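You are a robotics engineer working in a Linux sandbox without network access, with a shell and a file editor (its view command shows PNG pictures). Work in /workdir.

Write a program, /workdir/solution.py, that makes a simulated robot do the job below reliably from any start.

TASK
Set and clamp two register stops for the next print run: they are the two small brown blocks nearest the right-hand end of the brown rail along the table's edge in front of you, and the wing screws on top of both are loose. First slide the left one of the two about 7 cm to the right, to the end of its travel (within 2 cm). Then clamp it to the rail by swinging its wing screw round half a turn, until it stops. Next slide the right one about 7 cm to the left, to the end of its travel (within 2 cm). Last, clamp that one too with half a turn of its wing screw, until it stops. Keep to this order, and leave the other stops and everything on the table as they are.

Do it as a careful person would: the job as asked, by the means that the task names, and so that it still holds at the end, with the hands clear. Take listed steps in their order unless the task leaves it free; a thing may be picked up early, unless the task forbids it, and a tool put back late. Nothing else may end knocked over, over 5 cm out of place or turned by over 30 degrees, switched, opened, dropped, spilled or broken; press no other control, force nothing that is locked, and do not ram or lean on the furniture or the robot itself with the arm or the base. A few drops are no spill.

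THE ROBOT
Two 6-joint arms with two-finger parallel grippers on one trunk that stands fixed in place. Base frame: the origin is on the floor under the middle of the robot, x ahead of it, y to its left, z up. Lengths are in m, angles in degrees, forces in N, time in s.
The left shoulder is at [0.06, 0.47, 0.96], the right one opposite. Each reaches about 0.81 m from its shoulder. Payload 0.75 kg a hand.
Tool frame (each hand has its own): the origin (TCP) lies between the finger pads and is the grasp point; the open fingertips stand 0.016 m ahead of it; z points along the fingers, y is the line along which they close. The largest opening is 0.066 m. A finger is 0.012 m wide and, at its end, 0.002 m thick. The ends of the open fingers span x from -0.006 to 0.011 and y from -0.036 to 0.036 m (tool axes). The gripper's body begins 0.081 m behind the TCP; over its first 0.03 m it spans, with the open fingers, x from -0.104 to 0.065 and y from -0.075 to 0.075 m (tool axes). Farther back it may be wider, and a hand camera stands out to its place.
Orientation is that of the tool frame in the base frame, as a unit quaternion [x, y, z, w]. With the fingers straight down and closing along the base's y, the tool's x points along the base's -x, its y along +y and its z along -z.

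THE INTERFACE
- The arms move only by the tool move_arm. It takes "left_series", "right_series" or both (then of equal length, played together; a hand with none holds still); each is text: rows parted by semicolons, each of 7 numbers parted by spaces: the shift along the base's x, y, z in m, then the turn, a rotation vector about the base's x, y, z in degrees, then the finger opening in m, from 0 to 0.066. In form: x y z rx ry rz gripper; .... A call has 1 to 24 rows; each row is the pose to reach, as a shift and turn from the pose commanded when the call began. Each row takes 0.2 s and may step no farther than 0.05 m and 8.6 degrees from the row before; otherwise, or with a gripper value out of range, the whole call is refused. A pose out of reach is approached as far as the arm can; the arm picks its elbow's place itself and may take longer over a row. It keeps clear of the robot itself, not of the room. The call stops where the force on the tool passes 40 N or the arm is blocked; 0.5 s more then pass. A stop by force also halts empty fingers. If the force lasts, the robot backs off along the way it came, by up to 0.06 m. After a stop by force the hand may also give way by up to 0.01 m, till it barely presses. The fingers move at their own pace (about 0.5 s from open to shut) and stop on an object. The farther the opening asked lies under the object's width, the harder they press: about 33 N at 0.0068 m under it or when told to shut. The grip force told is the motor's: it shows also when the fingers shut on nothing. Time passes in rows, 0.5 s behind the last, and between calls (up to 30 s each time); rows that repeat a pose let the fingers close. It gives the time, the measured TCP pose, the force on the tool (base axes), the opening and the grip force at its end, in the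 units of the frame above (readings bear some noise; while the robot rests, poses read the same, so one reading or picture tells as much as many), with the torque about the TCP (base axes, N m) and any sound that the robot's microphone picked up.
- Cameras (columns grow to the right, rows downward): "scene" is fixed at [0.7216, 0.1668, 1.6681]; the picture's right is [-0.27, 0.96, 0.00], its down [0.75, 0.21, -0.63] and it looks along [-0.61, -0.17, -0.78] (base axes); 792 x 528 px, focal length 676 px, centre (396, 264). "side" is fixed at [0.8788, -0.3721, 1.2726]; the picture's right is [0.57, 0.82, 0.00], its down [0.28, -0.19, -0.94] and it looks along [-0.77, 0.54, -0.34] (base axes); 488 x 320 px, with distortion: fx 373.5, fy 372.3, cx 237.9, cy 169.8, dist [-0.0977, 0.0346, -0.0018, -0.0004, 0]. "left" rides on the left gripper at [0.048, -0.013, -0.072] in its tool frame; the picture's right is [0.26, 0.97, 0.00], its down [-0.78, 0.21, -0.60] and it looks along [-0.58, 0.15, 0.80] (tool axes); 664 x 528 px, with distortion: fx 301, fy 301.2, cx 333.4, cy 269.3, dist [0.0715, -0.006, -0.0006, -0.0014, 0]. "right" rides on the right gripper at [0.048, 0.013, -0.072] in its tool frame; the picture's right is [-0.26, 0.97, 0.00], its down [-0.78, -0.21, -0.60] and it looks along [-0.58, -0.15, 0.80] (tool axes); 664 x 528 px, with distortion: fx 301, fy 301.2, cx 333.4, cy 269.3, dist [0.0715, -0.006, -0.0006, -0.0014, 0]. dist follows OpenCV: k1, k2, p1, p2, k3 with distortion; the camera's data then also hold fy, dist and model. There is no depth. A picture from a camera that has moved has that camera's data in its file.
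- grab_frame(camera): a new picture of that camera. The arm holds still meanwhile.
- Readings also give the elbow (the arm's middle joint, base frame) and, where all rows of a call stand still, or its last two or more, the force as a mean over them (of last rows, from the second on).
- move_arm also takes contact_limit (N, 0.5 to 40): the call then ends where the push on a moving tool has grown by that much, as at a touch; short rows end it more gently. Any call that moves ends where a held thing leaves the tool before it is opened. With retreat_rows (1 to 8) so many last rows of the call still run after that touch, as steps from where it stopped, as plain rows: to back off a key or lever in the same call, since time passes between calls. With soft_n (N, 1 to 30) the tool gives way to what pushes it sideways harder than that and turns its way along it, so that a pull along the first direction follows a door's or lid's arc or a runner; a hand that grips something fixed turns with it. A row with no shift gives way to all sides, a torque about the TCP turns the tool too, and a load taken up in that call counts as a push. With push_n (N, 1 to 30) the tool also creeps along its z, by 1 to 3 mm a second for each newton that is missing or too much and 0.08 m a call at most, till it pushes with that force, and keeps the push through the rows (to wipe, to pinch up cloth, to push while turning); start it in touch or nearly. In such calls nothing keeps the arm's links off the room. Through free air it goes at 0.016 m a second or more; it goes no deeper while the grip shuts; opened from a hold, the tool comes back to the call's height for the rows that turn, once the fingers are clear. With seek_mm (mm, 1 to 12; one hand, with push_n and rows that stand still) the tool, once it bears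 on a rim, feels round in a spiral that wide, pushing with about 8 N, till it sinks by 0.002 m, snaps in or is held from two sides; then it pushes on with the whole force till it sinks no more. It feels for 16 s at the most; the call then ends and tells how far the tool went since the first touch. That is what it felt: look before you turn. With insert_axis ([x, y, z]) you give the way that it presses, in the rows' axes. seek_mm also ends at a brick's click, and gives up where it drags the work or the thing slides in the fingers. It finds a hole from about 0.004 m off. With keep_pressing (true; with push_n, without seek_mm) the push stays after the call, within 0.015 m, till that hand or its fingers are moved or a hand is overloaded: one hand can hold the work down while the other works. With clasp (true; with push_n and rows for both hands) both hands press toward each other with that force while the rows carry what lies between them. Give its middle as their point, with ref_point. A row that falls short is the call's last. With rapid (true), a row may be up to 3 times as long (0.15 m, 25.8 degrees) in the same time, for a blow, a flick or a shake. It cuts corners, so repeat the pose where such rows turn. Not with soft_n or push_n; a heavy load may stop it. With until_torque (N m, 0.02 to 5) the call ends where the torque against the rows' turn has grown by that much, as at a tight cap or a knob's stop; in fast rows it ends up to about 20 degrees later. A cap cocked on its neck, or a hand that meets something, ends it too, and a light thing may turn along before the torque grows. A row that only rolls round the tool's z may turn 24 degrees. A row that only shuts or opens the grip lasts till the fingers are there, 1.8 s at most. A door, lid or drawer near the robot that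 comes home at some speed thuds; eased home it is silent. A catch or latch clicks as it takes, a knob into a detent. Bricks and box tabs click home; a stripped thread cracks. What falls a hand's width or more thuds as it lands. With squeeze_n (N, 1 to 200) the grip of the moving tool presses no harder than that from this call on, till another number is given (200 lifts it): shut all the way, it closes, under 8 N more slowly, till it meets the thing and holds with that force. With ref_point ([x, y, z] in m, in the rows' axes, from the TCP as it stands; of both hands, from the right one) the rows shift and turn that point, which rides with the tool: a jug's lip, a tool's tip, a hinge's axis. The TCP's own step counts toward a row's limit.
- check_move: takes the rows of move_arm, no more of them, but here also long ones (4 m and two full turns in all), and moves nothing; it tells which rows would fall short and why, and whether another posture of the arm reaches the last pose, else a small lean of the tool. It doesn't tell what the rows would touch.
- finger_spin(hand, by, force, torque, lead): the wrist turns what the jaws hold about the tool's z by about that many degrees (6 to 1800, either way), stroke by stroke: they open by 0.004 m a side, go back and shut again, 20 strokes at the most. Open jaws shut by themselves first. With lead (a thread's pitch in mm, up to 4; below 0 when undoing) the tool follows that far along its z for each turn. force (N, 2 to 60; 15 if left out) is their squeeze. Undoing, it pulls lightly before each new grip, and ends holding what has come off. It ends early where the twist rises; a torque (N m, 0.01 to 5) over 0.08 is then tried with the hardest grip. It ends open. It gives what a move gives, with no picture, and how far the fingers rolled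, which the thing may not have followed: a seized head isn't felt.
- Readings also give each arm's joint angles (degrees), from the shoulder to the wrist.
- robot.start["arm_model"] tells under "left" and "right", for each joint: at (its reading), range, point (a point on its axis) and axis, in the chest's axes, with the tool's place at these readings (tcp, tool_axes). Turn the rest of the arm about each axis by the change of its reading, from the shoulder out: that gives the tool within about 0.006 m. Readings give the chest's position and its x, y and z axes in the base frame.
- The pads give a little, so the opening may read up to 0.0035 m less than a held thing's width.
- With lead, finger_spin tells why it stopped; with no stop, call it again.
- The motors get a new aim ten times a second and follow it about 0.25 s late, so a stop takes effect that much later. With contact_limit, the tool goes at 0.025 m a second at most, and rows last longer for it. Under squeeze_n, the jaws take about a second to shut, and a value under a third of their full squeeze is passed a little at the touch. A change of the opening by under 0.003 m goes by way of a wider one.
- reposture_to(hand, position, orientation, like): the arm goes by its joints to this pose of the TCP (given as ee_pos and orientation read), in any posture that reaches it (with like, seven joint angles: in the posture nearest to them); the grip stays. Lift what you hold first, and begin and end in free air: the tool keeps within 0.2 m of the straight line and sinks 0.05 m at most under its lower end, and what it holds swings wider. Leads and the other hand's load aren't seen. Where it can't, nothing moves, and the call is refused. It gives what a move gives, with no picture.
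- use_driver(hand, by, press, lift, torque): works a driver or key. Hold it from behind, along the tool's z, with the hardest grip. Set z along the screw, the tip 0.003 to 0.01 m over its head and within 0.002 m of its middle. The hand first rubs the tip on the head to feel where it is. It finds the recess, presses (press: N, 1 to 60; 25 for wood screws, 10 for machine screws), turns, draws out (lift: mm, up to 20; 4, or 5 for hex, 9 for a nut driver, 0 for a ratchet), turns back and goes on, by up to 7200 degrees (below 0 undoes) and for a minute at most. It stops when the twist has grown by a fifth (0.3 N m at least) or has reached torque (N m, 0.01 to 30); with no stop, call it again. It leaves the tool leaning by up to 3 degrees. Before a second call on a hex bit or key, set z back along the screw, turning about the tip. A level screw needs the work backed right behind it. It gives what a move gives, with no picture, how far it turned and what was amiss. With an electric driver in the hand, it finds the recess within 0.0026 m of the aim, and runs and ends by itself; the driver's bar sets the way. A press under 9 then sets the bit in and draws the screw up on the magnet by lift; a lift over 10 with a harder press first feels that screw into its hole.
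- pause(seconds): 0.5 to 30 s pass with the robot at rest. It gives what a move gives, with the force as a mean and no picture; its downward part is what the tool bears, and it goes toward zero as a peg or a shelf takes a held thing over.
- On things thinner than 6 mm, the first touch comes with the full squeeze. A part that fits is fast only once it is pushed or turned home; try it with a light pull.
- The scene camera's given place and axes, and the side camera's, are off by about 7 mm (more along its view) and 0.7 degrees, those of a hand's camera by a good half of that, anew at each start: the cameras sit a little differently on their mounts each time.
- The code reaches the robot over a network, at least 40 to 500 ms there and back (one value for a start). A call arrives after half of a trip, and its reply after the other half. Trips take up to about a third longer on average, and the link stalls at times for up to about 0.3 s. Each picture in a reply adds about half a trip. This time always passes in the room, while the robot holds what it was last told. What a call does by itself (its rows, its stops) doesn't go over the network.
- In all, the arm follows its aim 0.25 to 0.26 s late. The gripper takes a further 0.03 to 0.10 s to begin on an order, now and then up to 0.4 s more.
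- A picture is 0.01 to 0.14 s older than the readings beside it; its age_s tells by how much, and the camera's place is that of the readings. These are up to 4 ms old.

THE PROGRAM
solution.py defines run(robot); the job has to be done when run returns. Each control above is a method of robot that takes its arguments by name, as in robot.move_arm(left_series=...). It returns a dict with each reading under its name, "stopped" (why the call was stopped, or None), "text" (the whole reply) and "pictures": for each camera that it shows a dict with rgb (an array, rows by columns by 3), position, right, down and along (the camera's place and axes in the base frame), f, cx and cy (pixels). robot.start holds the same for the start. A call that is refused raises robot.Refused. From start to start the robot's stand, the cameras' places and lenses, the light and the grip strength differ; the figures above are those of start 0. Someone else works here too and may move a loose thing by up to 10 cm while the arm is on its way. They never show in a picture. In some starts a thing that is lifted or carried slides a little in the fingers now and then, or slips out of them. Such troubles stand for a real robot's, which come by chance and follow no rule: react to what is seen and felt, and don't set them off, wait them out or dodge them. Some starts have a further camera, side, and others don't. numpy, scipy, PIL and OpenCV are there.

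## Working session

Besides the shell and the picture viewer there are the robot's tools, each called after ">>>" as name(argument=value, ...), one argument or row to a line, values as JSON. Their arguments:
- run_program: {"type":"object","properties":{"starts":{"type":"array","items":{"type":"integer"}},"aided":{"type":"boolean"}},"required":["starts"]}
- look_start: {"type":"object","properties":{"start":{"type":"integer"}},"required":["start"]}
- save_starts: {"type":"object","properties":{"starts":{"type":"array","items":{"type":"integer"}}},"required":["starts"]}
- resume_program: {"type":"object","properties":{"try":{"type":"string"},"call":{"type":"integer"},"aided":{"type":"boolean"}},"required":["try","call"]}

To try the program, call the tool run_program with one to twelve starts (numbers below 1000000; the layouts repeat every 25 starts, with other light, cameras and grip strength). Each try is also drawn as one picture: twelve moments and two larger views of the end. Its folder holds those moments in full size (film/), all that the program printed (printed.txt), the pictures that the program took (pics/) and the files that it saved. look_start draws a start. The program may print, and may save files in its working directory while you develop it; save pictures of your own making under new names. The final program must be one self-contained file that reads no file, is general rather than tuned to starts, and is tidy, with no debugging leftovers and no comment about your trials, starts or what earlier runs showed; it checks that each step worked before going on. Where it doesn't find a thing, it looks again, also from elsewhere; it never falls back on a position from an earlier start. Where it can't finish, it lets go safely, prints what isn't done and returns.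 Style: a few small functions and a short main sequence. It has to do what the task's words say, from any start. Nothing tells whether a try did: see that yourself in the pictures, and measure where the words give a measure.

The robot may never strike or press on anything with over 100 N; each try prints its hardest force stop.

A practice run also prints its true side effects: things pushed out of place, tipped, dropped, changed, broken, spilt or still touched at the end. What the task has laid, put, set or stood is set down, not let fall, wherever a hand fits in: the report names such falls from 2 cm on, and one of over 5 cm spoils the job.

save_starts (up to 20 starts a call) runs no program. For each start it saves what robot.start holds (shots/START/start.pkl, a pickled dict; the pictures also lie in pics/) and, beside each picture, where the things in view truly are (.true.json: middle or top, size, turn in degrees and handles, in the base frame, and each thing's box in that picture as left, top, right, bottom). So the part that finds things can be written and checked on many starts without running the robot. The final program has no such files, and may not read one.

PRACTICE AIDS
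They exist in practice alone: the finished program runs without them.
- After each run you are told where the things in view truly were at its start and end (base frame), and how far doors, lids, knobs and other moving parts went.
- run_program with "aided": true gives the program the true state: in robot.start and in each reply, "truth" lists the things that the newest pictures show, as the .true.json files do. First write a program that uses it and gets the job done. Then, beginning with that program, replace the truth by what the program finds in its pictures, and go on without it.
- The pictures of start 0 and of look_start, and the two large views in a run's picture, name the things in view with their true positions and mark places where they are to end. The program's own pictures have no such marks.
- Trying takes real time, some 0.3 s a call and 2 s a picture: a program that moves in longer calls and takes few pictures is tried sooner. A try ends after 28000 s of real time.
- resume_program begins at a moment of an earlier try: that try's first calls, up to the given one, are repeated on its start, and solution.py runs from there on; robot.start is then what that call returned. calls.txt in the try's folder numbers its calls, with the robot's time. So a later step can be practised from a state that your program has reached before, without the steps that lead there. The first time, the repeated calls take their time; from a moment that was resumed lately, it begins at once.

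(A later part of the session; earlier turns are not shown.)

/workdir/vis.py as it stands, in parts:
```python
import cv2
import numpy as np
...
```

```bash
cd /workdir && cat > core.py <<'E'
"""Slide the two right-most register stops to the ends of their travel and clamp them.

A pose is [x, y, z, tilt about x, tilt about y, yaw] in m and degrees; all angles zero is
fingers down, closing along the rail. A stop's frame has its origin where the screw
enters the block, x toward the table and y along the rail.
"""
import cv2
import numpy as np
from scipy.ndimage import maximum_filter, uniform_filter
from scipy.spatial.transform import Rotation

DOWN = Rotation.from_quat([0, 1, 0, 0])
SHOULDER = np.array([0.06, 0.47, 0.96])
HAND_LENGTH = 0.2     # wrist to TCP
EASY_REACH = 0.57     # shoulder to wrist, with the elbow still bent
ROLL_LIMIT = 171
OPEN = 0.066
ON_TARGET = np.array([0.002, 0.002, 0.0025, 1.5, 1.5, 2.0])

SEARCH_HEIGHT = 0.86  # plane in which stops are sought; a close look measures their height
TRAVEL = 0.07
WING_HEIGHT = 0.017
HOVER = 0.065
TRIES = 4

WARM, BLUE, GREY = (1, 0, -1), (0, 0, 1), (0.33, 0.33, 0.33)


class Trouble(Exception):
    """A step did not go as it should."""


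# ---------------------------------------------------------------- seeing

def camera_axes(picture):
    return np.c_[picture["right"], picture["down"], picture["along"]]


def colours(picture, points, blur=0.7):
    """Colours at a 2-D array of points given in the camera's frame."""
    x, y = np.moveaxis(points[..., :2] / np.maximum(points[..., 2:], 1e-3), -1, 0)
    k1, k2, p1, p2, k3 = picture.get("dist", np.zeros(5))
    r2 = np.minimum(x * x + y * y, 3.0)
    gain = 1 + r2 * (k1 + r2 * (k2 + r2 * k3))
    u = picture["f"] * (x * gain + 2 * p1 * x * y + p2 * (r2 + 2 * x * x))
    v = picture.get("fy", picture["f"]) * (y * gain + 2 * p2 * x * y + p1 * (r2 + 2 * y * y))
    image = cv2.GaussianBlur(np.float32(picture["rgb"]), (0, 0), blur)
    return cv2.remap(image, np.float32(u + picture["cx"]), np.float32(v + picture["cy"]),
                     cv2.INTER_LINEAR)


def sightings(picture, least=12):
    """Rows of (score, x, y) where something brown interrupts the rail's bright strip."""
    x, y = np.meshgrid(np.arange(0.12, 0.7, 0.002), np.arange(-1.2, 1.0, 0.002), indexing="ij")
    plane = np.dstack([x, y, np.full_like(x, SEARCH_HEIGHT)]) - picture["position"]
    top = uniform_filter(colours(picture, plane @ camera_axes(picture), 0.5), (3, 9, 1))
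    blue, warm = top[..., 2], top[..., 0] - top[..., 2]
    strip = maximum_filter(blue - np.maximum(np.roll(blue, 5, 0), np.roll(blue, -5, 0)), (3, 1))
    beside = (-26, -18, 18, 26)
    score = np.minimum(np.min([np.roll(strip, k, 1) for k in beside], 0),
                       warm - np.max([np.roll(warm, k, 1) for k in beside], 0))
    peaks = (score == maximum_filter(score, 41)) & (score > least)
    return np.c_[score[peaks], x[peaks] - 0.0215, y[peaks]]


def outline(edges):
    """Points, directions and colour weights along edges of (start, end, count, colour)."""
    rows = [np.r_[np.add(a, np.subtract(b, a) * t), np.subtract(b, a), colour]
            for a, b, count, colour in edges for t in (np.arange(count) + 0.5) / count]
    return np.split(np.array(rows), 3, axis=1)


def stop_outline():
    """The block's top with its seam, and the rail's two bright strips on either side."""
    a, b, c, d = (-0.013, -0.014, 0), (0.032, -0.014, 0), (0.032, 0.014, 0), (-0.013, 0.014, 0)
    edges = [(a, b, 20, WARM), (b, c, 14, WARM), (c, d, 20, WARM), (d, a, 14, WARM),
             ((0.0134, 0.014, 0), (0.0134, -0.014, 0), 10, GREY)]
    for y in (-0.11, 0.02):
        for near, far, z, count in ((0.015, 0.0253, -0.0056, 12), (-0.0196, -0.0147, -0.047, 8)):
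            edges += [((near, y + 0.09, z), (near, y, z), count, BLUE),
                      ((far, y, z), (far, y + 0.09, z), count, BLUE)]
    return outline(edges)


def finger_outline():
    """The silhouettes of the open fingers' ends, in the tool's frame."""
    corners = np.array([(0.0122, 0.055, -0.014), (0.0089, 0.0328, 0.016),
                        (-0.0015, 0.0328, 0.016), (-0.0128, 0.036, -0.014)])
    edges = []
    for a, b, c, d in (corners[::-1], corners * [1, -1, 1]):
        edges += [(a, b, 16, GREY), (b, c, 8, GREY), (c, d, 16, GREY)]
    return outline(edges)


def fit(picture, model, turn, place, degrees, metres):
    """Refine an outline's pose in the camera's frame by edge contrast: turn, place, match."""
    points, along, weights = model
    inward = np.cross(along, points + turn.inv().apply(place))
    inward /= np.linalg.norm(inward, axis=1, keepdims=True)
    random = np.random.default_rng(0)

    def moved(change):
        return (turn * Rotation.from_rotvec(change[..., :3] * degrees, degrees=True),
                place + turn.apply(change[..., 3:] * metres))

    mean, spread = np.zeros(6), np.eye(6)
    for gap in np.geomspace(0.003, 0.0004, 24):
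        changes = random.multivariate_normal(mean, spread, 500)
        turns, places = moved(changes)
        probes = np.r_[points + gap * inward, points - gap * inward]
        probes = probes @ turns.as_matrix().transpose(0, 2, 1) + places[:, None]
        inside, outside = np.split(colours(picture, probes, max(0.7, 700 * gap)), 2, axis=1)
        step = ((inside - outside) * weights).sum(2)
        match = (step / (np.abs(step) + 12)).mean(1)
        best = changes[np.argsort(0.002 * (changes ** 2).sum(1) - match)[:40]]
        spread = 0.4 * spread + 0.6 * (best - mean).T @ (best - mean) / len(best)
        mean = best.mean(0)
    return *moved(mean), match.max()


def wing_angle(picture, turn, place):
    """Angle from the rail to the wing, a grey bar over the brown block (modulo 180)."""
    angles = np.radians(np.arange(-90, 90, 0.5))
    along = turn.apply(np.c_[-np.sin(angles), np.cos(angles), 0 * angles])[:, None]
    bar = place + turn.apply([0, 0, WING_HEIGHT]) + along * np.linspace(-0.0115, 0.0115, 24)[:, None]
    across = np.cross(along, bar)
    across /= np.linalg.norm(across, axis=2, keepdims=True)
    rgb = np.array([colours(picture, bar + k * across) for k in (-0.005, 0.005, -0.002, 0.002)])
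    brown = (rgb[..., 0] - rgb[..., 2]) / (rgb.sum(-1) + 10)
    contrast = np.minimum(brown[:2] - brown[2:].max(0), 0.1).mean((0, 2))
    return np.degrees(angles[contrast.argmax()])


# ---------------------------------------------------------------- moving

def nearest(angle, target, period=360):
    """The equivalent of an angle that lies nearest to a target."""
    return angle + period * np.round((target - angle) / period)


def orientation(pose):
    return Rotation.from_euler("XYZ", pose[3:], degrees=True) * DOWN


def pose_of(position, turn, near_yaw):
    about_x, about_y, yaw = (turn * DOWN.inv()).as_euler("XYZ", degrees=True)
    return np.r_[position, about_x, about_y, nearest(yaw, near_yaw)]


class Hand:
    """One arm, steered relative to the stop it works on."""

    def __init__(self, robot, name):
        self.robot, self.name, self.side = robot, name, 1 if name == "left" else -1
        self.readings = robot.start
        self.aim = np.zeros(6)    # the pose commanded
        self.aim = self.measured()
        self.datum = np.zeros(6)  # what the readings would be with the tool at the stop's origin
        self.backdrops = []       # pictures with the table behind the fingers
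        self.mount = None         # the tool's turn and place in the camera's frame

    def read(self, what):
        return self.readings[f"{self.name}_{what}"]

    def measured(self):
        return pose_of(self.read("ee_pos"), Rotation.from_quat(self.read("orientation")), self.aim[5])

    def pose(self):
        return self.measured() - self.datum

    def roll_room(self):
        """Degrees that the wrist can still roll clockwise and anticlockwise."""
        roll = self.side * self.read("joint angles")[-1]
        return ROLL_LIMIT + roll, ROLL_LIMIT - roll

    def over(self, point, height, yaw=0):
        """The pose that points at a spot from a height, leaning no more than the reach needs."""
        inward = SHOULDER * [1, self.side, 1] - self.datum[:3] - point
        heading = inward[:2] / np.linalg.norm(inward[:2])
        for lean in np.arange(0, 30, 0.25):
            angles = np.r_[-lean * heading[1], lean * heading[0], yaw]
            up = Rotation.from_euler("XYZ", angles, degrees=True).apply([0, 0, 1])
            if np.linalg.norm(inward - up * (height + HAND_LENGTH)) < EASY_REACH:
                break
        return np.r_[point + up * height, angles]

    def fly(self, goal):
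        """Go through free air by the joints, which also fixes the commanded pose exactly."""
        aim = goal + self.datum
        self.readings = self.robot.reposture_to(
            hand=self.name, position=aim[:3].tolist(), orientation=orientation(aim).as_quat().tolist(),
            like=[*self.read("joint angles")[:-1], 0])
        self.aim = aim

    def move(self, change, opening=OPEN, wait=1):
        """Change the commanded pose along a straight line."""
        count = int(max(np.linalg.norm(change[:3]) / 0.012, np.abs(change[3:]).sum() / 8)) + 1
        path = self.aim + np.outer(np.r_[1:count + 1, [count] * wait] / count, change)
        for part in np.array_split(path, len(path) // 21 + 1):
            rows = [[*(pose - self.aim)[:3],
                     *(orientation(pose) * orientation(self.aim).inv()).as_rotvec(degrees=True),
                     opening] for pose in part]
            series = ";".join(" ".join(f"{value:.5f}" for value in row) for row in rows)
            self.readings = self.robot.move_arm(**{f"{self.name}_series": series})
            self.aim = part[-1]
            if self.readings["stopped"]:
                self.aim = self.measured()
                raise Trouble(f"the {self.name} hand was stopped: {self.readings['stopped']}")

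    def roll(self, degrees, opening, wait=1):
        self.move(np.r_[0, 0, 0, 0, 0, degrees], opening, wait)

    def go(self, goal, opening=OPEN, corrections=5):
        """Go to a pose in the stop's frame, making up for the soft joints."""
        for _ in range(corrections + 1):
            self.move(goal - self.pose(), opening)
            if (np.abs(goal - self.pose()) < ON_TARGET).all():
                break

    def picture(self):
        return self.robot.grab_frame(camera=self.name)["pictures"][self.name]

    def calibrate(self, picture):
        """Find how the camera sits on the hand from where it sees the fingers."""
        self.backdrops.append(picture["rgb"])
        camera = Rotation.from_matrix(camera_axes(picture)).inv()
        self.mount = fit({**picture, "rgb": np.mean(self.backdrops, 0)}, finger_outline(),
                         camera * orientation(self.measured()),
                         camera.apply(self.measured()[:3] - picture["position"]), 0.4, 0.004)[:2]

    def register(self, picture, turn, place):
        """Fit the stop from a guess in the camera's frame, and steer by it from now on."""
        turn, place, match = fit(picture, stop_outline(), turn, place, 3, 0.006)
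        if match < 0.4:
            raise Trouble("the stop was not recognised from close by")
        tool_turn, tool_place = self.mount
        seen = pose_of(turn.inv().apply(tool_place - place), turn.inv() * tool_turn, self.aim[5])
        self.datum = self.measured() - seen
        return picture, turn, place

    def look(self):
        """Measure the stop anew from where the hand is."""
        turn = self.mount[0] * orientation(self.pose()).inv()
        return self.register(self.picture(), turn, self.mount[1] - turn.apply(self.pose()[:3]))


# ---------------------------------------------------------------- the job

ORIGIN = np.zeros(3)


def park(hand, x, y):
    """Hold the hand high over a place in the base frame."""
    hand.datum = np.zeros(6)
    hand.fly(hand.over(np.array([x, y, SEARCH_HEIGHT]), 0.28))


def distinct_stops(seen):
    """The sightings along the rail, one for each stop, from right to left."""
    stops = []
    for _, x, y in sorted(seen.tolist(), reverse=True):
        if abs(x - np.median(seen[:, 1])) < 0.06 and all(abs(y - other[1]) > 0.12 for other in stops):
            stops.append((x, y))
    return sorted(stops, key=lambda stop: stop[1])


def find_pair(robot, hands):
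    """Survey the rail with all cameras; return the left and the right stop of the last two."""
    pictures = robot.start["pictures"]
    seen = np.vstack([sightings(pictures[name]) for name in ("scene", "left", "right")])
    for places in ((0.35, -0.5), (0.2, -0.25), (0.5, -0.7)):
        rail = np.median(seen[:, 1]) if len(seen) else EASY_REACH / 2
        for hand, y in zip(hands, places):
            park(hand, rail - 0.02, y)
            picture = hand.picture()
            hand.backdrops.append(picture["rgb"])
            seen = np.vstack([seen, sightings(picture)])
        seen = np.vstack([seen, sightings(robot.grab_frame(camera="scene")["pictures"]["scene"])])
        stops = distinct_stops(seen)
        if len(stops) >= 2:
            return stops[1], stops[0]
    raise Trouble("the two stops were not found")


def locate(hand):
    """Find the stop again from above, from other places if need be."""
    for shift, height in ((0, 0.14), (0.04, 0.17), (-0.04, 0.17), (0, 0.22)):
        hand.fly(hand.over(ORIGIN + [0, shift, 0], height))
        picture = hand.picture()
        hand.calibrate(picture)
        camera = Rotation.from_matrix(camera_axes(picture)).inv()
        for _, x, y in sorted(sightings(picture, 6).tolist(), reverse=True):
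            if np.hypot(x - hand.datum[0], y - hand.datum[1]) < 0.12:
                guess = camera.apply(np.r_[x, y, SEARCH_HEIGHT] - picture["position"])
                with suppress(Trouble):
                    return hand.register(picture, camera, guess)
    raise Trouble("the stop was not found from above")


def let_go(hand):
    """Open the fingers and lift them straight off the stop."""
    for change in (np.zeros(6), np.r_[0, 0, 0.07, 0, 0, 0]):
        with suppress(Trouble):
            hand.move(change, wait=2)


def push_to_end(hand, way):
    """Straddle the block and push it with the trailing fingertip until it goes no farther."""
    opening, tip_first = 0.044, np.r_[0, 0, 0, 4 * way, 0, 0]
    hand.go(hand.over(ORIGIN, HOVER) + tip_first, corrections=1)
    hand.look()
    hand.go(hand.over(ORIGIN, HOVER) + tip_first, corrections=1)
    hand.go(hand.over(ORIGIN, 0.004) + tip_first, corrections=3)
    done = 0
    while done < TRAVEL + 0.03:
        step = 0.012 if done < TRAVEL - 0.006 else 0.006
        before = hand.pose()[1]
        hand.go(hand.over(ORIGIN + [0, before + way * step, 0], 0.004) + tip_first, opening, 0)
        done = way * hand.pose()[1]
        if done > 0.02 and way * (hand.pose()[1] - before) < 0.4 * step:
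            break
    hand.move(np.r_[0, -way * step, 0, 0, 0, 0], wait=2)
    hand.datum[1] += way * (done - 0.008)


def slide(hand, way):
    """Slide the stop to the end of its travel and see that it is there."""
    locate(hand)
    end = hand.datum[1] + way * TRAVEL
    for _ in range(TRIES):
        with suppress(Trouble):
            push_to_end(hand, way)
        let_go(hand)
        locate(hand)
        if abs(hand.datum[1] - end) < 0.012:
            return
    raise Trouble("the stop did not slide to its end")


def view_wing(hand):
    """Look along the rail at the wing and return its angle."""
    hand.go(hand.over(ORIGIN, HOVER, 90), corrections=2)
    return wing_angle(*hand.look())


def turn_wing(hand, angle, remaining):
    """Pinch the wing and roll it clockwise till it stops; return the roll and whether it did."""
    wing = ORIGIN + [0, 0, WING_HEIGHT]
    yaw = nearest(90 + angle, hand.pose()[5] + hand.roll_room()[1] - 90, 180)
    hand.go(hand.over(wing, HOVER - WING_HEIGHT, yaw), 0.026, 3)
    hand.go(hand.over(wing, 0.003, yaw), 0.026)
    hand.roll(0, 0, wait=3)
    held = hand.read("grip_width")
    if not 0.004 < held < 0.011:
        raise Trouble("the wing was not gripped")
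    start, firm = hand.pose()[5], False
    hand.roll(-min(max(remaining - 20, 0), hand.roll_room()[0]), 0)
    while not firm and hand.roll_room()[0] > 3 and start - hand.pose()[5] < remaining + 40:
        hand.roll(-min(7, hand.roll_room()[0]), 0)
        firm = hand.read("grip_width") > held + 0.004
    rolled = start - hand.pose()[5]
    hand.roll(15, 0)
    return rolled, firm


def clamp(hand):
    """Turn the wing half a turn to its stop and see that it is there."""
    first = angle = view_wing(hand)
    place, turned = hand.datum[1], 0
    for _ in range(TRIES):
        rolled, firm = 0, False
        with suppress(Trouble):
            rolled, firm = turn_wing(hand, angle, 180 - turned)
        let_go(hand)
        locate(hand)
        angle = view_wing(hand)
        turned = nearest(first - angle, turned + rolled, 180)
        if abs(hand.datum[1] - place) > 0.015:
            raise Trouble("the stop moved while it was being clamped")
        if firm and turned > 174:
            return
    raise Trouble("the wing screw did not turn to its stop")


def run(robot):
    left, right = hands = Hand(robot, "left"), Hand(robot, "right")
    to_do = ["slide the left stop", "clamp the left stop", "slide the right stop", "clamp the right stop"]
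    hand = None
    try:
        for (x, y), way in zip(find_pair(robot, hands), (-1, 1)):
            hand = left if y + way * TRAVEL / 2 > 0 else right
            hand.datum = np.r_[x, y, SEARCH_HEIGHT, 0, 0, 0]
            slide(hand, way)
            to_do.pop(0)
            clamp(hand)
            to_do.pop(0)
            let_go(hand)
            park(hand, x, hand.side * 0.35)
    except (Trouble, robot.Refused) as reason:
        print(f"Gave up: {reason}. Not done: {', '.join(to_do) or 'nothing'}.")
        if hand:
            let_go(hand)
E
sed -i 's/^import cv2$/from contextlib import suppress\n\nimport cv2/' core.py
cat > dbg.py <<'E'

# ---- debug wrapper
import pickle as _pk
np.set_printoptions(precision=1, suppress=True, linewidth=220)
_LOG=[]; _K=np.array([1e3,1e3,1e3,1,1,1])
def _truth(h):
    return [round(t['now']*(1000 if t['moves']=='slides' else 1),1) for t in h.readings.get('truth',[]) if 'now' in t and ('third' if h.side>0 else 'fourth')+' near' in t['name']]
_move=Hand.move
def move(self,change,opening=OPEN,wait=1):
    try: _move(self,change,opening,wait)
    finally:
        print(' ',self.name[0],'t%.0f'%self.readings['time'],self.pose()*_K,'lag',(self.measured()-self.aim)*_K,'F',np.array(self.read('ft_force')),'Tz %.2f'%self.read('torque')[2],'g %.1f %.0f'%(self.read('grip_width')*1e3,self.read('gripper_force')),_truth(self),self.readings['stopped'] or '')
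Hand.move=move
_fly=Hand.fly
def fly(self,goal):
    _fly(self,goal); print(' ',self.name[0],'t%.0f'%self.readings['time'],'fly',self.aim*_K,'lag',(self.measured()-self.aim)*_K,self.read('joint angles'),self.readings['stopped'] or '')
Hand.fly=fly
_fit=fit
def fit(picture,model,turn,place,degrees,metres):
    r=_fit(picture,model,turn,place,degrees,metres)
    print('FIT','stop' if degrees>1 else 'fing','%.2f'%r[2],(turn.inv()*r[0]).as_rotvec(degrees=True),turn.inv().apply(r[1]-place)*1e3)
    _LOG.append(dict(kind='stop' if degrees>1 else 'fing',pic={**picture,'rgb':np.uint8(picture['rgb'])},T0=turn,P0=place,T=r[0],P=r[1],m=r[2]))
    return r
_reg=Hand.register
def register(self,*a):
    r=_reg(self,*a); print('DATUM',self.datum*_K); return r
Hand.register=register
def _wrap(name):
    f=globals()[name]
    def g(*a):
        try: r=f(*a)
        except Trouble as e: print('TROUBLE',name,e); raise
        print('==',name,r); return r
    globals()[name]=g
for _n in('find_pair','push_to_end','slide','view_wing','turn_wing','clamp'): _wrap(_n)
_run=run
def run(robot):
    try: _run(robot)
    finally:
        _pk.dump(_LOG,open('log.pkl','wb')); print('.\n'*900)
E
sed -i "s/print('.\\\\n'\*900)/print(' '*3000)/" dbg.py; tail -3 dbg.py; cat core.py dbg.py > solution.py; python -c "import solution"
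```

```text
    try: _run(robot)
    finally:
        _pk.dump(_LOG,open('log.pkl','wb')); print(' '*3000)
```

>>> run_program(
  starts=[8],
  aided=true,
)

```text
start 8: the program ran to its end; ended at 143 s after 109 calls; force stops 0; side effects: none; picture: runs/007_start8/film.png
truly, at the start (base frame, m): third near register stop middle [0.443, 0.07, 0.843], slid to -0.03 (shut -0.04, open 0.04); third near wing screw middle [0.438, 0.07, 0.875], turned to 180.0 degrees (shut 0.0, open 180.0); fourth near register stop middle [0.443, -0.43, 0.843], slid to 0.03 (shut -0.04, open 0.04); fourth near wing screw middle [0.438, -0.43, 0.875], turned to 180.0 degrees (shut 0.0, open 180.0); second near wing screw middle [0.438, 0.497, 0.875], turned to 0.0 degrees (shut 0.0, open 180.0); second near register stop middle [0.443, 0.497, 0.843], slid to 0.0 (shut -0.04, open 0.04); wide squeegee middle [0.53, 0.596, 0.895], turned -91.0 degrees; front panel of the fourth station middle [0.698, -0.413, 0.85], its own corners [[0.656, -0.269, 0.85], [0.656, -0.558, 0.85], [0.766, -0.558, 0.85], [0.766, -0.269, 0.85]], 100% lying open
truly, at the end (base frame, m): third near register stop middle [0.443, 0.0, 0.843], slid to 0.04 (shut -0.04, open 0.04); third near wing screw middle [0.438, 0.0, 0.875], turned to -0.1 degrees (shut 0.0, open 180.0); fourth near register stop middle [0.443, -0.36, 0.843], slid to -0.04 (shut -0.04, open 0.04); fourth near wing screw middle [0.438, -0.36, 0.875], turned to -0.1 degrees (shut 0.0, open 180.0); wide squeegee middle [0.53, 0.596, 0.895], turned -91.0 degrees; front panel of the fourth station middle [0.698, -0.413, 0.85], its own corners [[0.656, -0.269, 0.85], [0.656, -0.558, 0.85], [0.766, -0.558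, 0.85], [0.766, -0.269, 0.85]], 100% lying open
truly, parts that move: third near register stop slides from -40 (shut) to 40 (open) mm: -30 at the start, -30 to 40 on the way, 40 at the end; third near wing screw turns from 0 (shut) to 180 (open) degrees: 180 at the start, -0.1 to 180 on the way, -0.1 at the end; fourth near register stop slides from -40 (shut) to 40 (open) mm: 30 at the start, -40 to 30 on the way, -40 at the end; fourth near wing screw turns from 0 (shut) to 180 (open) degrees: 180 at the start, -0.1 to 180 on the way, -0.1 at the end; second near wing screw turns from 0 (shut) to 180 (open) degrees: 0 at the start, 0 to 0 on the way, 0 at the end; second near register stop slides from -40 (shut) to 40 (open) mm: 0 at the start, 0 to 0 on the way, 0 at the end
```

```bash
cd /workdir && cat runs/007_start8/printed.txt | sed 's/  */ /g; s/\[ /[/g; s/ \]/]/g' | cut -c1-190
```

```text
 l t1 fly [419.5 350. 1140. 0. 0. 0.] lag [-1.1 1.8 -3.6 0.3 0.5 0.1] [18.3, 6.2, 0.0, 67.4, -0.2, 107.0, 18.3] 
 r t3 fly [419.5 -500. 1140. 0. 0. 0.] lag [-1.8 1.6 -4.2 -0.1 0.8 0.1] [-4.5, 2.4, 0.0, 72.5, -0.1, 105.9, -4.7] 
== find_pair ((0.4405000000000003, 0.09000000000000119), (0.4525000000000003, -0.4439999999999993))
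 l t4 fly [434.5 96. 999.7 -2.5 -2.5 0.] lag [-1.7 4.1 -5.9 0.9 0.9 -0.] [44.8, 34.2, 0.0, 52.2, 0.1, 91.4, 44.7] 
FIT fing 0.81 [0.3 -0.3 -0.5] [3.9 -1.7 0.4]
FIT stop 0.62 [-1.9 1.6 -1.1] [-0.5 3.6 0.5]
DATUM [436.3 67.7 859.9 -1.7 1.9 -1.5]
 l t7 [1.2 -0.8 68.1 -5.3 -1.6 0.4] lag [0.5 2.2 -2.9 0.5 0.2 0.4] F [1.4 -0.8 5.8] Tz -0.04 g 66.1 0 [-30.0, 180.0] 
 l t8 [-0.8 -0.5 64.4 -5.1 -1. 0.2] lag [0.7 0.7 -3.5 0.3 0. 0.6] F [2.7 -0.6 4.8] Tz 0.04 g 66.1 0 [-30.0, 180.0] 
FIT stop 0.54 [-0.4 -0.3 0.6] [1.3 0.9 2.3]
DATUM [437.3 69. 862.2 -2. 1.5 -1.]
 l t10 [-2.5 -0.6 60.2 -4.5 -0.4 -0.5] lag [-0.8 -0.9 -8.2 0.7 0.5 0.1] F [3.4 -4.3 2.2] Tz 0.07 g 66.1 0 [-30.0, 180.0] 
 l t10 [-2.6 2.4 55.7 -4.3 0. -0.3] lag [-2.4 0.5 -17.5 1.3 1.3 -0.2] F [12.5 -13.8 2.4] Tz -0.07 g 66.1 0 [-30.0, 180.0] 
 l t12 [0. -0.1 17.9 -5.1 -0.9 0.2] lag [-2.4 0.4 -3.6 0.2 0.4 0.] F [1.5 -2.1 6.] Tz -0.10 g 66.1 0 [-30.0, 180.0] 
 l t14 [-0.3 1.7 1.2 -3.6 0.2 -0.2] lag [-2.7 2.1 -6.4 0.7 0.6 -0.1] F [-16. 15.3 0.4] Tz 0.09 g 66.1 0 [-30.0, 180.0] 
 l t15 [-0.1 0.9 1.8 -3.8 0.1 0.3] lag [-2.8 3.1 -8.6 0.8 0.7 0.2] F [-13.1 12.8 -0.5] Tz -0.08 g 66.1 0 [-30.0, 180.0] 
 l t16 [2.5 -8.9 4.6 -4.2 -0. 0.1] lag [-0.2 5.3 -8. 0.7 0.7 0.2] F [-17.5 20.2 -0.8] Tz 0.00 g 44.3 1 [-27.7, 180.0] 
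 l t17 [0.5 -19.4 4.6 -4.9 -1.1 0.1] lag [0.3 6.7 -7.4 1.1 0.8 0.4] F [-14.9 17.8 -0.3] Tz -0.03 g 44.3 0 [-16.9, 180.0] 
 l t18 [0.1 -33.5 3.2 -7.2 -3. 0.1] lag [0.6 4.4 -8.2 1. 0.4 0.5] F [6.2 -5.8 4.9] Tz -0.09 g 44.3 1 [-1.8, 180.0] 
 l t19 [-0.1 -43. 3.6 -9. -4.2 -0.1] lag [0.9 6.5 -8.5 1.3 0.7 0.4] F [-4.2 6.5 3.2] Tz -0.11 g 44.3 0 [8.5, 180.0] 
 l t20 [-0.6 -55.7 3.5 -11.1 -5.9 -0.2] lag [0.7 5.3 -9. 1.1 0.6 0.2] F [-6.6 11.1 1.2] Tz -0.05 g 44.3 0 [22.1, 180.0] 
 l t21 [-0.5 -67.2 4.8 -13.2 -7.5 -0.] lag [0.7 5.2 -8.1 1. 0.4 0.2] F [5.3 -5. 5.2] Tz -0.11 g 44.3 1 [34.8, 180.0] 
 l t22 [-0.4 -70.3 4.9 -14. -7.7 0.1] lag [0.9 7.4 -7.1 1.2 0.8 0.3] F [-9.8 13.8 2.7] Tz -0.10 g 44.3 1 [38.3, 180.0] 
 l t23 [0.7 -72.7 3.5 -13.8 -8.6 0.1] lag [2.2 10.3 -7.5 1.9 0.6 0.5] F [-6.2 12.4 7.4] Tz -0.06 g 45.4 4 [40.0, 180.0] 
 l t24 [-4.8 -74.8 -5.6 -14.4 -8. 0.2] lag [-3.3 2.2 -16.6 1.4 1.2 0.5] F [8.2 -12. 2.6] Tz 0.00 g 66.1 0 [40.0, 180.0] 
== push_to_end None
 l t25 [-4.8 -9.9 -5.7 -14.4 -8. 0.2] lag [-3.3 2.4 -16.7 1.4 1.2 0.5] F [7.9 -10.9 1.8] Tz -0.06 g 66.1 0 [40.0, 180.0] 
 l t28 [-5.2 -9.4 44.7 -13.1 -6.9 0.3] lag [-3.7 2.9 -36.3 2.7 2.3 0.7] F [1.6 -1.7 -9.1] Tz -0.01 g 66.1 0 [40.0, 180.0] 
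 l t29 fly [416.6 29.5 998.3 -12.5 -7. -1.] lag [1.3 -2.3 -28.5 1.8 1.6 0.1] [50.1, 37.2, 0.0, 52.3, 2.9, 78.9, 49.3] 
FIT fing 0.79 [0.2 -0.1 -0.5] [5.4 0.5 -0.]
FIT stop 0.60 [-2.4 1.5 -1.1] [-0.4 3.9 0.4]
DATUM [439. -1.7 860.2 -2.2 1.8 -1.3]
== slide None
 l t32 [-11.5 16.2 85.2 -10.7 -8.8 90.] lag [-1.2 2.8 -6.8 1. 0.8 0.1] F [-9.1 11.6 -0.3] Tz 0.00 g 66.1 0 [40.0, 180.0] 
 l t34 [-9.5 12. 62. -9.9 -8.1 90.3] lag [-1.7 3.7 -8.2 1. 0.7 0.4] F [-14.1 17.4 -1.5] Tz -0.04 g 66.1 0 [40.0, 180.0] 
FIT stop 0.61 [-0.8 0.7 0.5] [-2.6 2.3 3.3]
DATUM [437.1 1.3 863.5 -3. 2.4 -0.7]
== view_wing -13.5
 l t35 [-7.5 5.5 63.3 -10.5 -8.2 76.2] lag [-2.4 0.9 -8.7 0.7 0.6 0.1] F [-17. 18.6 -4.5] Tz 0.04 g 25.9 0 [40.0, 180.0] 
 l t36 [-7.1 6.6 63. -10.3 -8.2 76.3] lag [-2.7 -0.9 -9.4 0.5 0.6 -0.] F [-3.4 3.6 0.1] Tz 0.08 g 25.9 0 [40.0, 180.0] 
 l t38 [-0.9 2. 24.9 -10.1 -8.3 76.7] lag [-3.1 0.6 -4.4 0.3 0.3 0.1] F [-3. 2. 4.2] Tz -0.02 g 25.9 0 [40.0, 180.0] 
 l t39 [0.1 0.7 22.1 -9.9 -7.8 76.2] lag [-2.6 0.8 -2.3 0.4 0.5 -0.2] F [-17.3 20.4 2.4] Tz 0.02 g 26.3 1 [40.0, 180.0] 
 l t40 [-1.8 0.9 20.5 -9.6 -7.6 76.5] lag [-4.5 1. -3.9 0.6 0.8 0.1] F [3.6 -4.8 12.4] Tz -0.07 g 8.3 31 [40.0, 179.9] 
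 l t46 [-1.8 1.4 21.3 -9.5 -7.2 -81.9] lag [-4.5 1.5 -3.1 0.7 1.1 1.7] F [1.6 -2.7 12.7] Tz 0.35 g 8.1 30 [40.0, 31.3] 
 l t47 [-1.7 1.3 21.4 -9.7 -7.2 -88.9] lag [-4.4 1.4 -3. 0.5 1.1 1.8] F [2.3 -3.8 14.3] Tz 0.42 g 8.5 31 [40.0, 25.7] 
 l t48 [-1.7 1.3 21.4 -9.7 -7.3 -95.5] lag [-4.4 1.4 -3. 0.6 1. 2.2] F [-8. 6.3 10.1] Tz 0.49 g 8.5 31 [40.0, 19.1] 
 l t49 [-1.6 1.3 21.4 -9.7 -7.3 -101.7] lag [-4.3 1.4 -3. 0.6 1.1 2.9] F [3. -4.3 13.5] Tz 0.58 g 8.8 31 [40.0, 13.5] 
 l t50 [-1.6 1.3 21.4 -9.7 -7.2 -108.4] lag [-4.3 1.4 -3. 0.5 1.1 3.3] F [-9.5 10. 7.4] Tz 0.60 g 9.4 31 [40.0, 8.3] 
 l t51 [-1.5 1.2 21.4 -9.8 -7.1 -115.2] lag [-4.2 1.3 -3. 0.4 1.2 3.5] F [-5.2 5.1 8.9] Tz 0.64 g 9.7 31 [40.0, 2.3] 
 l t52 [-1.5 0.9 21.4 -9.9 -7.2 -121.5] lag [-4.2 1. -3. 0.3 1.1 4.1] F [-8. 7.9 8.3] Tz 0.91 g 11.2 31 [40.0, -0.1] 
 l t53 [-1.7 0.6 21.6 -10. -7.1 -127.3] lag [-4.4 0.7 -2.8 0.3 1.2 5.3] F [1. -3.2 11.9] Tz 1.13 g 13.1 31 [40.0, -0.1] 
 l t54 [-1.6 1.4 21.2 -9.7 -7.3 -116.3] lag [-4.3 1.5 -3.2 0.6 1. 1.4] F [-19. 21.6 3.] Tz 0.33 g 9.5 31 [40.0, -0.1] 
== turn_wing (np.float64(203.7972107490432), True)
 l t56 [3.2 1.6 19.9 -9.8 -8. -117.6] lag [0.5 1.7 -4.5 0.5 0.3 0.1] F [-1.7 1.2 3.3] Tz -0.04 g 66.1 0 [40.0, -0.1] 
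 l t58 [2.1 1.9 81.2 -9.2 -7.3 -117.5] lag [-0.6 2. -13.2 1. 1. 0.1] F [-15.1 18.5 -6.4] Tz 0.00 g 66.1 0 [40.0, -0.1] 
 l t60 fly [415.7 27.5 999.3 -13.9 -6.4 -0.7] lag [1.2 0.4 -29.4 2.5 1.9 0.4] [49.7, 37.0, 0.0, 52.7, 4.0, 78.8, 49.4] 
FIT fing 0.76 [0.3 -0.1 -0.5] [4.3 -1.2 -0.1]
FIT stop 0.59 [-2.9 1.8 -1.3] [0.8 3.2 0.3]
DATUM [439.6 0.4 859.4 -2.7 2.1 -1.4]
 l t64 [-10.6 12.6 87.5 -11.4 -9.2 89.6] lag [-0.6 2.1 -5.4 0.8 0.6 -0.] F [-4.6 6.3 2.8] Tz -0.02 g 66.1 0 [40.0, -0.1] 
 l t66 [-10.4 11.7 61.4 -9.8 -8. 90.1] lag [-2.1 2.9 -7.4 0.8 0.5 0.1] F [-14.9 18.9 -1.5] Tz 0.00 g 66.1 0 [40.0, -0.1] 
FIT stop 0.60 [-0.4 -0. 0.5] [-2.6 0.6 4.2]
DATUM [436.9 1.4 863.5 -3. 2. -0.9]
== view_wing -13.0
== clamp None
 l t67 [-7.5 10.3 57.3 -9.5 -7.8 89.5] lag [-1.9 2.5 -7.4 0.7 0.6 -0.1] F [-13.1 16.2 -2.5] Tz -0.04 g 66.1 0 [40.0, -0.1] 
 l t70 [-5.4 8.6 127.1 -9.7 -8. 89.4] lag [0.2 0.8 -7.6 0.5 0.4 -0.1] F [-18.5 22.7 -7.9] Tz 0.00 g 66.1 0 [40.0, -0.1] 
 l t72 fly [440.5 350. 1140. 0. 0. 0.] lag [7.4 -3.6 -15.7 0.3 1.9 -0.] [17.6, 13.2, 0.0, 60.3, 0.2, 108.5, 17.6] 
 r t73 fly [452.5 -444. 1000. 0. 0. 0.] lag [-0.3 -1.4 0.4 -0.1 0.2 0.] [3.7, 7.5, 0.0, 92.1, -0.1, 80.7, 3.6] 
FIT fing 0.83 [0.1 0. -0.3] [-3.2 2. 2.8]
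FIT stop 0.58 [-1.7 -3.2 2.2] [0.2 3.3 -3.6]
DATUM [438.1 -432. 860.1 -1.6 -3.2 1.9]
 r t76 [-1. 0.3 60.3 4. 0.6 -0.3] lag [-1.3 -1.1 -4.3 -0.2 0.8 -0.3] F [7.2 -0.6 5.3] Tz 0.04 g 66.1 0 [30.0, 180.0] 
 r t77 [-1. 0.3 60.2 3.9 0.6 0.2] lag [-2.4 -0.7 -9.2 -0.3 1.4 -0.1] F [2.3 0. -1.6] Tz -0.01 g 66.1 0 [30.0, 180.0] 
FIT stop 0.51 [-1. -0.8 0.4] [0.6 2. 0.5]
DATUM [437.9 -429. 860.6 -2.7 -4. 2.4]
 r t78 [0.7 -0.4 59.8 4. 0.8 -0.1] lag [-1.6 -1.1 -14.4 -0.3 2.3 -0.1] F [17.1 0.4 -1.1] Tz -0.03 g 66.1 0 [30.0, 180.0] 
 r t79 [0.7 -0.1 65.6 4. -0.1 -0.1] lag [-0.9 -1.1 -13.8 -0.3 2.2 -0.2] F [15. 0.7 -0.2] Tz 0.02 g 66.1 0 [30.0, 180.0] 
 r t81 [0.5 0.2 17.3 4.1 -1.9 -0.1] lag [-0.3 -0.9 -0.6 -0.2 0.3 -0.3] F [0.8 0.9 6.3] Tz 0.03 g 66.1 0 [30.0, 180.0] 
 r t82 [-3.1 -0.2 1.6 3.9 0.4 -0.1] lag [-3.4 -1.1 -3. -0.3 0.6 -0.4] F [-12.7 -2.1 0.5] Tz -0.02 g 66.1 0 [30.0, 180.0] 
 r t84 [-1.8 -0.1 2.3 3.9 0.3 0.3] lag [-5.2 -1.1 -4.7 -0.4 0.9 -0.1] F [-14. -1.5 0.3] Tz 0.00 g 66.1 0 [30.0, 180.0] 
 r t85 [-0.1 9. 3.8 4.1 0. 0.2] lag [-5.2 -4. -5. -0.3 0.9 0.1] F [-14.4 -4.3 -0.5] Tz 0.07 g 44.3 1 [28.1, 180.0] 
 r t86 [0.1 21.8 4.5 4. -0.1 -0.1] lag [-5.1 -3.2 -4.5 -0.3 0.8 0.] F [-14.1 -5.3 0.7] Tz 0.00 g 44.3 0 [15.7, 180.0] 
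 r t87 [0.9 33.6 3.8 4. -0.2 -0.1] lag [-4.2 -3.4 -4.7 -0.3 0.6 -0.1] F [-13.3 -5.4 1.6] Tz 0.00 g 44.3 1 [4.2, 180.0] 
 r t88 [0.5 45.5 4.2 4. -0.3 -0.1] lag [-3.6 -3.5 -4.6 -0.3 0.3 -0.1] F [-12.4 -5.6 -0.2] Tz 0.01 g 44.3 0 [-7.2, 180.0] 
 r t90 [0.4 56.6 4.3 3.9 0.3 -0.1] lag [-3.2 -4.4 -4.3 -0.4 0.6 -0.2] F [-14.3 -5.8 -0.3] Tz 0.06 g 44.3 0 [-18.1, 180.0] 
 r t91 [0.1 68.7 4.2 4. 0.3 0.1] lag [-3.1 -4.3 -4.1 -0.4 0.8 -0.1] F [-9.9 -6.3 2.5] Tz 0.07 g 44.3 1 [-29.7, 180.0] 
 r t92 [-0.5 74.6 4.2 4.1 0.3 -0.1] lag [-3.5 -4.4 -4. -0.3 1.1 -0.2] F [-12.3 -7. 2.1] Tz 0.01 g 44.3 1 [-35.6, 180.0] 
 r t93 [-0.3 79.4 4.2 3.8 -0.2 -0.2] lag [-3.8 -5.6 -3.8 -0.5 0.9 -0.3] F [-10.8 -6.3 2.5] Tz -0.02 g 44.5 1 [-40.0, 180.0] 
 r t94 [0.4 80.2 2.7 3.4 -0.2 -0.2] lag [-3.4 -10.8 -5.2 -1.1 0.7 -0.5] F [-14.1 -13.3 2.5] Tz -0.03 g 45.2 3 [-40.0, 180.0] 
 r t95 [0.4 84.6 3.1 4.1 -0.2 0.4] lag [-3.4 -0.4 -4.8 -0.4 0.7 0.1] F [-5.6 -0.6 3.5] Tz 0.02 g 66.1 0 [-40.0, 180.0] 
== push_to_end None
 r t96 [0.6 12.4 3. 4.3 -0.3 0.4] lag [-3.2 -0.4 -4.9 -0.3 0.6 0.1] F [-5.2 -1.1 3.] Tz 0.03 g 66.1 0 [-40.0, 180.0] 
 r t98 [-0.6 12.4 58.3 3.6 1.4 0.5] lag [-4.4 -0.4 -19.6 -0.9 2.3 0.1] F [0.3 0.1 -9.5] Tz 0.02 g 66.1 0 [-40.0, 180.0] 
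 r t99 fly [437.9 -356.8 1000.6 -2.7 -4. 2.4] lag [-1.4 -0.6 -18.9 -0.6 2.7 0.2] [18.4, 7.8, 0.0, 95.3, -3.6, 76.7, 16.7] 
FIT fing 0.80 [0.2 0. -0.3] [-3.4 1. 2.4]
FIT stop 0.58 [-1.6 -3.6 2.4] [6. -3.5 -3.6]
DATUM [439.3 -357.3 858.4 -1.5 -3.7 1.9]
== slide None
 r t103 [-0.1 0.7 79.8 0.3 -2. 89.3] lag [-1.5 0.1 -4.1 -0.3 0.6 -0.5] F [5.6 2.7 5.] Tz -0.04 g 66.1 0 [-40.0, 180.0] 
 r t104 [-0.6 0.2 67.2 0. -0.4 90.4] lag [-2.1 0.2 -1.8 -0.3 0.2 -0.1] F [-4.9 -0.5 3.1] Tz 0.00 g 66.1 0 [-40.0, 180.0] 
FIT stop 0.58 [0.6 0.4 0.3] [-0.7 1.2 2.8]
DATUM [439.1 -356.7 861.2 -0.9 -3.3 2.2]
== view_wing 0.5
 r t106 [-1.7 -0.4 62.2 0.2 0.4 90.7] lag [-3.9 -0.1 -4.6 -0.1 0.6 0.1] F [-14. -3.4 -2.7] Tz 0.05 g 25.9 0 [-40.0, 180.0] 
 r t107 [-0.2 -1.2 63.8 -0.1 0.3 90.5] lag [-4.1 -1.3 -5.8 -0.1 0.9 0.1] F [-10.6 -2.6 -1.5] Tz 0.00 g 25.9 0 [-40.0, 180.0] 
 r t109 [4.6 0.1 25.6 0.1 -0.7 90.4] lag [0.4 -1.2 -0.1 -0. 0.3 0.] F [2.9 0.9 7.1] Tz -0.05 g 25.9 0 [-40.0, 180.0] 
 r t110 [0.5 0.4 19.2 0. -0.1 90.4] lag [0.9 -0.8 -0.9 -0. 0.2 -0.] F [1.9 -0.9 6.] Tz -0.02 g 25.9 0 [-40.0, 180.0] 
 r t111 [-0.6 0.2 19.1 -0.1 0.1 90.4] lag [-0.2 -1. -1. -0.2 0.3 -0.] F [-3.5 -1.6 5.8] Tz -0.04 g 7.6 31 [-40.0, 180.0] 
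 r t117 [-0.2 -1.5 19.1 -0.5 -0.1 -67.8] lag [0.2 -2.7 -1. -0.5 0.2 1.7] F [4.1 -1.8 10.2] Tz 0.40 g 7.7 31 [-40.0, 29.5] 
 r t118 [-0.3 -1.7 19.1 -0.5 -0. -74.3] lag [0.1 -2.9 -1. -0.6 0.3 2.2] F [5.5 -0.7 12.] Tz 0.52 g 7.9 31 [-40.0, 24.5] 
 r t119 [-0.6 -1.9 19.1 -0.5 0. -81.6] lag [-0.2 -3.1 -1. -0.5 0.3 1.9] F [2.3 -2.4 10.8] Tz 0.49 g 8.3 31 [-40.0, 19.6] 
 r t120 [-0.9 -1.9 19.1 -0.6 0. -88.4] lag [-0.5 -3.1 -1. -0.6 0.3 2.1] F [3. -1.9 11.9] Tz 0.56 g 8.5 32 [-40.0, 13.3] 
 r t121 [-1.1 -1.9 19.1 -0.5 0. -95.1] lag [-0.7 -3.1 -1. -0.6 0.3 2.5] F [-3.3 -3.4 9.8] Tz 0.64 g 8.5 32 [-40.0, 7.2] 
 r t122 [-1.2 -1.8 19.1 -0.6 0.1 -101.6] lag [-0.8 -3. -1. -0.6 0.4 3.] F [-0.6 -2.2 9.8] Tz 0.73 g 8.5 32 [-40.0, 0.8] 
 r t123 [-1.4 -2. 19.1 -0.7 0.1 -107.8] lag [-1. -3.2 -1. -0.7 0.4 3.8] F [-2.5 -4.7 9.1] Tz 0.88 g 10.1 31 [-40.0, -0.1] 
 r t124 [-1.4 -2.4 19.2 -0.9 0.1 -114.3] lag [-1. -3.6 -0.9 -0.9 0.3 4.3] F [4.7 -2.5 13.5] Tz 1.05 g 12.1 31 [-40.0, -0.1] 
 r t125 [-1.2 -1.6 19.2 -0.6 -0. -102.6] lag [-0.8 -2.8 -0.9 -0.6 0.2 0.9] F [4.8 -1. 12.1] Tz 0.26 g 8.5 31 [-40.0, -0.1] 
== turn_wing (np.float64(204.7128902258715), True)
 r t127 [-0.9 0.6 19.3 -0.1 -0.2 -103.6] lag [-0.5 -0.6 -0.8 -0.1 0.1 -0.1] F [2.1 -0.3 4.7] Tz 0.02 g 66.1 0 [-40.0, -0.1] 
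 r t129 [-4.2 -0.1 72. -0.8 2.2 -103.4] lag [-3.8 -1.3 -18.1 -0.9 2.5 0.1] F [0.3 0.8 -9.1] Tz 0.01 g 66.1 0 [-40.0, -0.1] 
 r t131 fly [439.1 -356.7 1001.2 -0.9 -3.3 2.2] lag [-2.2 -0.1 -18.8 -0.8 2.5 0.1] [17.6, 7.9, 0.0, 95.0, -1.8, 76.9, 15.8] 
FIT fing 0.78 [0.1 0. -0.3] [-3.5 1.9 2.1]
FIT stop 0.60 [-1.7 -3.6 2.2] [6.1 0.4 -3.3]
DATUM [439.2 -358.1 858.3 -1.7 -3.7 1.9]
 r t135 [1.4 -0.3 80.7 0.8 -1.9 89.9] lag [-0.9 -0.4 -3.1 -0. 0.6 -0.1] F [2.4 0.6 5.1] Tz -0.03 g 66.1 0 [-40.0, -0.1] 
 r t136 [-0. -0.3 67.9 0. -0.5 89.8] lag [-0.9 -0.7 -0.2 0. 0.1 -0.3] F [1.3 0.3 6.6] Tz -0.02 g 66.1 0 [-40.0, -0.1] 
 r t137 [-0.3 -0.4 62.4 -0.2 0.2 90.3] lag [-1.2 -1.1 -2.8 -0.2 0.3 -0.] F [-7.3 -1.9 0.8] Tz 0.02 g 66.1 0 [-40.0, -0.1] 
FIT stop 0.58 [0.7 0.6 0.5] [-0.3 2.1 2.5]
DATUM [439.6 -356.8 860.8 -1. -3.1 2.3]
== view_wing -0.5
== clamp None
 r t138 [-0.7 -1.6 59.9 -0.9 -0.4 89.8] lag [-1.2 -1. -2.8 -0.2 0.3 -0.] F [-7.6 -1.7 0.9] Tz 0.03 g 66.1 0 [-40.0, -0.1] 
 r t141 [-0.9 -1.4 114.2 -1.7 2. 89.8] lag [-1.4 -0.8 -18.5 -1. 2.7 -0.] F [0.7 0.4 -10.] Tz 0.04 g 66.1 0 [-40.0, -0.1] 
 r t143 fly [452.5 -350. 1140. 0. 0. 0.] lag [0.1 0.2 -5.3 -0.3 0.7 0.2] [17.1, 13.9, 0.0, 57.2, -0.1, 109.8, 16.8] 
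 
```

```bash
cd /workdir && python - <<'E'
s=open('core.py').read()
def rep(a,b):
    global s
    assert s.count(a)==1,a
    s=s.replace(a,b)
i=s.index('def let_go(hand):'); j=s.index('def slide(hand, way):')
s=s[:i]+'''def let_go(hand):
    """Open the fingers and draw them back off the stop."""
    for back in (0, 0.09):
        with suppress(Trouble):
            hand.move(np.r_[orientation(hand.aim).apply([0, 0, -back]), 0, 0, 0], wait=2)


def push_to_end(hand, way):
    """Straddle the block and push it with the trailing fingertip until it goes no farther."""
    opening, depth = 0.044, 0.004
    tip_first = np.r_[0, 0, 0, 4 * way, 0, 0]
    hand.go(hand.over(ORIGIN, HOVER) + tip_first, corrections=1)
    hand.look()
    hand.go(hand.over(ORIGIN, HOVER) + tip_first, corrections=1)
    hand.go(hand.over(ORIGIN, depth) + tip_first, corrections=3)
    start = hand.pose()[1]
    for count in range(12):
        before = hand.pose()[1]
        step = 0.012 if abs(before - start) < TRAVEL - 0.006 else 0.006
        hand.go(hand.over(np.r_[0, before + way * step, 0], depth) + tip_first, opening, 0)
        if count and way * (hand.pose()[1] - before) < 0.35 * step:
            break
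    hand.datum[1] += hand.pose()[1] - way * (opening - BLOCK_WIDTH) / 2
    hand.move(np.r_[0, -way * step, 0, 0, 0, 0])


'''+s[j:]
rep('''    end = hand.datum[1] + way * TRAVEL
''','''    start = hand.datum[1]
''')
rep("if abs(hand.datum[1] - end) < 0.012:","if way * (hand.datum[1] - start) > TRAVEL - 0.01:")
i=s.index('def turn_wing('); j=s.index('def clamp(hand):')
s=s[:i]+'''def grip_wing(hand, angle):
    """Pinch the wing's flats, with the wrist wound as far anticlockwise as it allows."""
    opening, wing = 0.026, np.r_[0, 0, WING_HEIGHT]
    yaw = nearest(90 + angle, hand.pose()[5] + hand.roll_room()[1] - 90, 180)
    hand.go(hand.over(wing, HOVER - WING_HEIGHT, yaw), opening, 3)
    hand.go(hand.over(wing, 0.003, yaw), opening)
    hand.roll(0, wait=3)
    if not 0.004 < hand.read("grip_width") < 0.011:
        raise Trouble("the wing was not gripped")


def turn_wing(hand, remaining):
    """Roll clockwise till the stopped wing prises the jaws apart; return the roll and if it did."""
    held, rolled, firm = hand.read("grip_width"), 0, False
    with suppress(Trouble):
        while not firm and rolled < remaining + 45 and hand.roll_room()[0] > 3:
            step = min(30 if rolled < remaining - 25 else 6, hand.roll_room()[0])
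            hand.roll(-step)
            rolled += step
            firm = hand.read("grip_width") > held + 0.003
        hand.roll(15)
    return rolled, firm


'''+s[j:]
rep('''            rolled, firm = turn_wing(hand, angle, 180 - turned)
''','''            grip_wing(hand, angle)
            rolled, firm = turn_wing(hand, 180 - turned)
''')
rep('''    def roll(self, degrees, opening, wait=1):
        self.move(np.r_[0, 0, 0, 0, 0, degrees], opening, wait)''','''    def roll(self, degrees, wait=1):
        """Turn about the tool's own axis with the fingers shut."""
        self.move(np.r_[0, 0, 0, 0, 0, degrees], 0, wait)''')
rep('''            self.readings = self.robot.move_arm(**{f"{self.name}_series": series})
            self.aim = part[-1]
            if self.readings["stopped"]:
                self.aim = self.measured()
                raise Trouble(f"the {self.name} hand was stopped: {self.readings['stopped']}")
''','''            self.arrive(self.robot.move_arm(**{f"{self.name}_series": series}), part[-1])
''')
rep('''        self.readings = self.robot.reposture_to(
            hand=self.name, position=aim[:3].tolist(), orientation=orientation(aim).as_quat().tolist(),
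            like=[*self.read("joint angles")[:-1], 0])
        self.aim = aim
''','''        reply = self.robot.reposture_to(hand=self.name, position=aim[:3].tolist(),
                                        orientation=orientation(aim).as_quat().tolist(),
                                        like=[*self.read("joint angles")[:-1], 0])
        self.arrive(reply, aim)
''')
rep('''    def fly(self, goal):''','''    def arrive(self, reply, aim):
        self.readings, self.aim = reply, aim
        if reply["stopped"]:
            self.aim = self.measured()
            raise Trouble(f"the {self.name} hand was stopped: {reply['stopped']}")

    def fly(self, goal):''')
rep("hand = left if y + way * TRAVEL / 2 > 0 else right","hand = left if y > 0.05 * way else right")
rep("abs(y - other[1]) > 0.12","abs(y - other[1]) > 0.15")
rep("WING_HEIGHT = 0.017\n","BLOCK_WIDTH = 0.028\nWING_HEIGHT = 0.017\n")
open('core.py','w').write(s)
d=open('dbg.py').read()
d=d.replace("'view_wing',","'view_wing','grip_wing',")
d=d.replace("_run=run\n","_ds=distinct_stops\ndef distinct_stops(seen):\n    print('SEEN',[(int(a),round(b,3),round(c,3)) for a,b,c in sorted(seen.tolist(),key=lambda r:r[2])]); return _ds(seen)\n_run=run\n")
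open('dbg.py','w').write(d)
E
cat core.py dbg.py > solution.py; python -c "import solution"
python - <<'E'
import json
for i in range(25):
    T={t['name']:t for f in('scene','left','right') for t in json.load(open(f'/workdir/shots/{i}/pics/000_{f}.true.json'))['things']}
    print(i,T['third near wing screw']['centre'][:2],end='; ')
E
```

```text
0 [0.338, 0.32]; 1 [0.338, 0.27]; 2 [0.388, 0.27]; 3 [0.338, 0.32]; 4 [0.338, 0.27]; 5 [0.438, 0.07]; 6 [0.338, 0.32]; 7 [0.338, 0.27]; 8 [0.438, 0.07]; 9 [0.338, 0.27]; 10 [0.438, 0.07]; 11 [0.238, 0.27]; 12 [0.388, 0.27]; 13 [0.338, 0.27]; 14 [0.438, 0.07]; 15 [0.338, 0.27]; 16 [0.388, 0.27]; 17 [0.238, 0.27]; 18 [0.288, 0.12]; 19 [0.338, 0.27]; 20 [0.438, 0.07]; 21 [0.288, 0.12]; 22 [0.288, 0.12]; 23 [0.288, 0.12]; 24 [0.288, 0.12]; 
```

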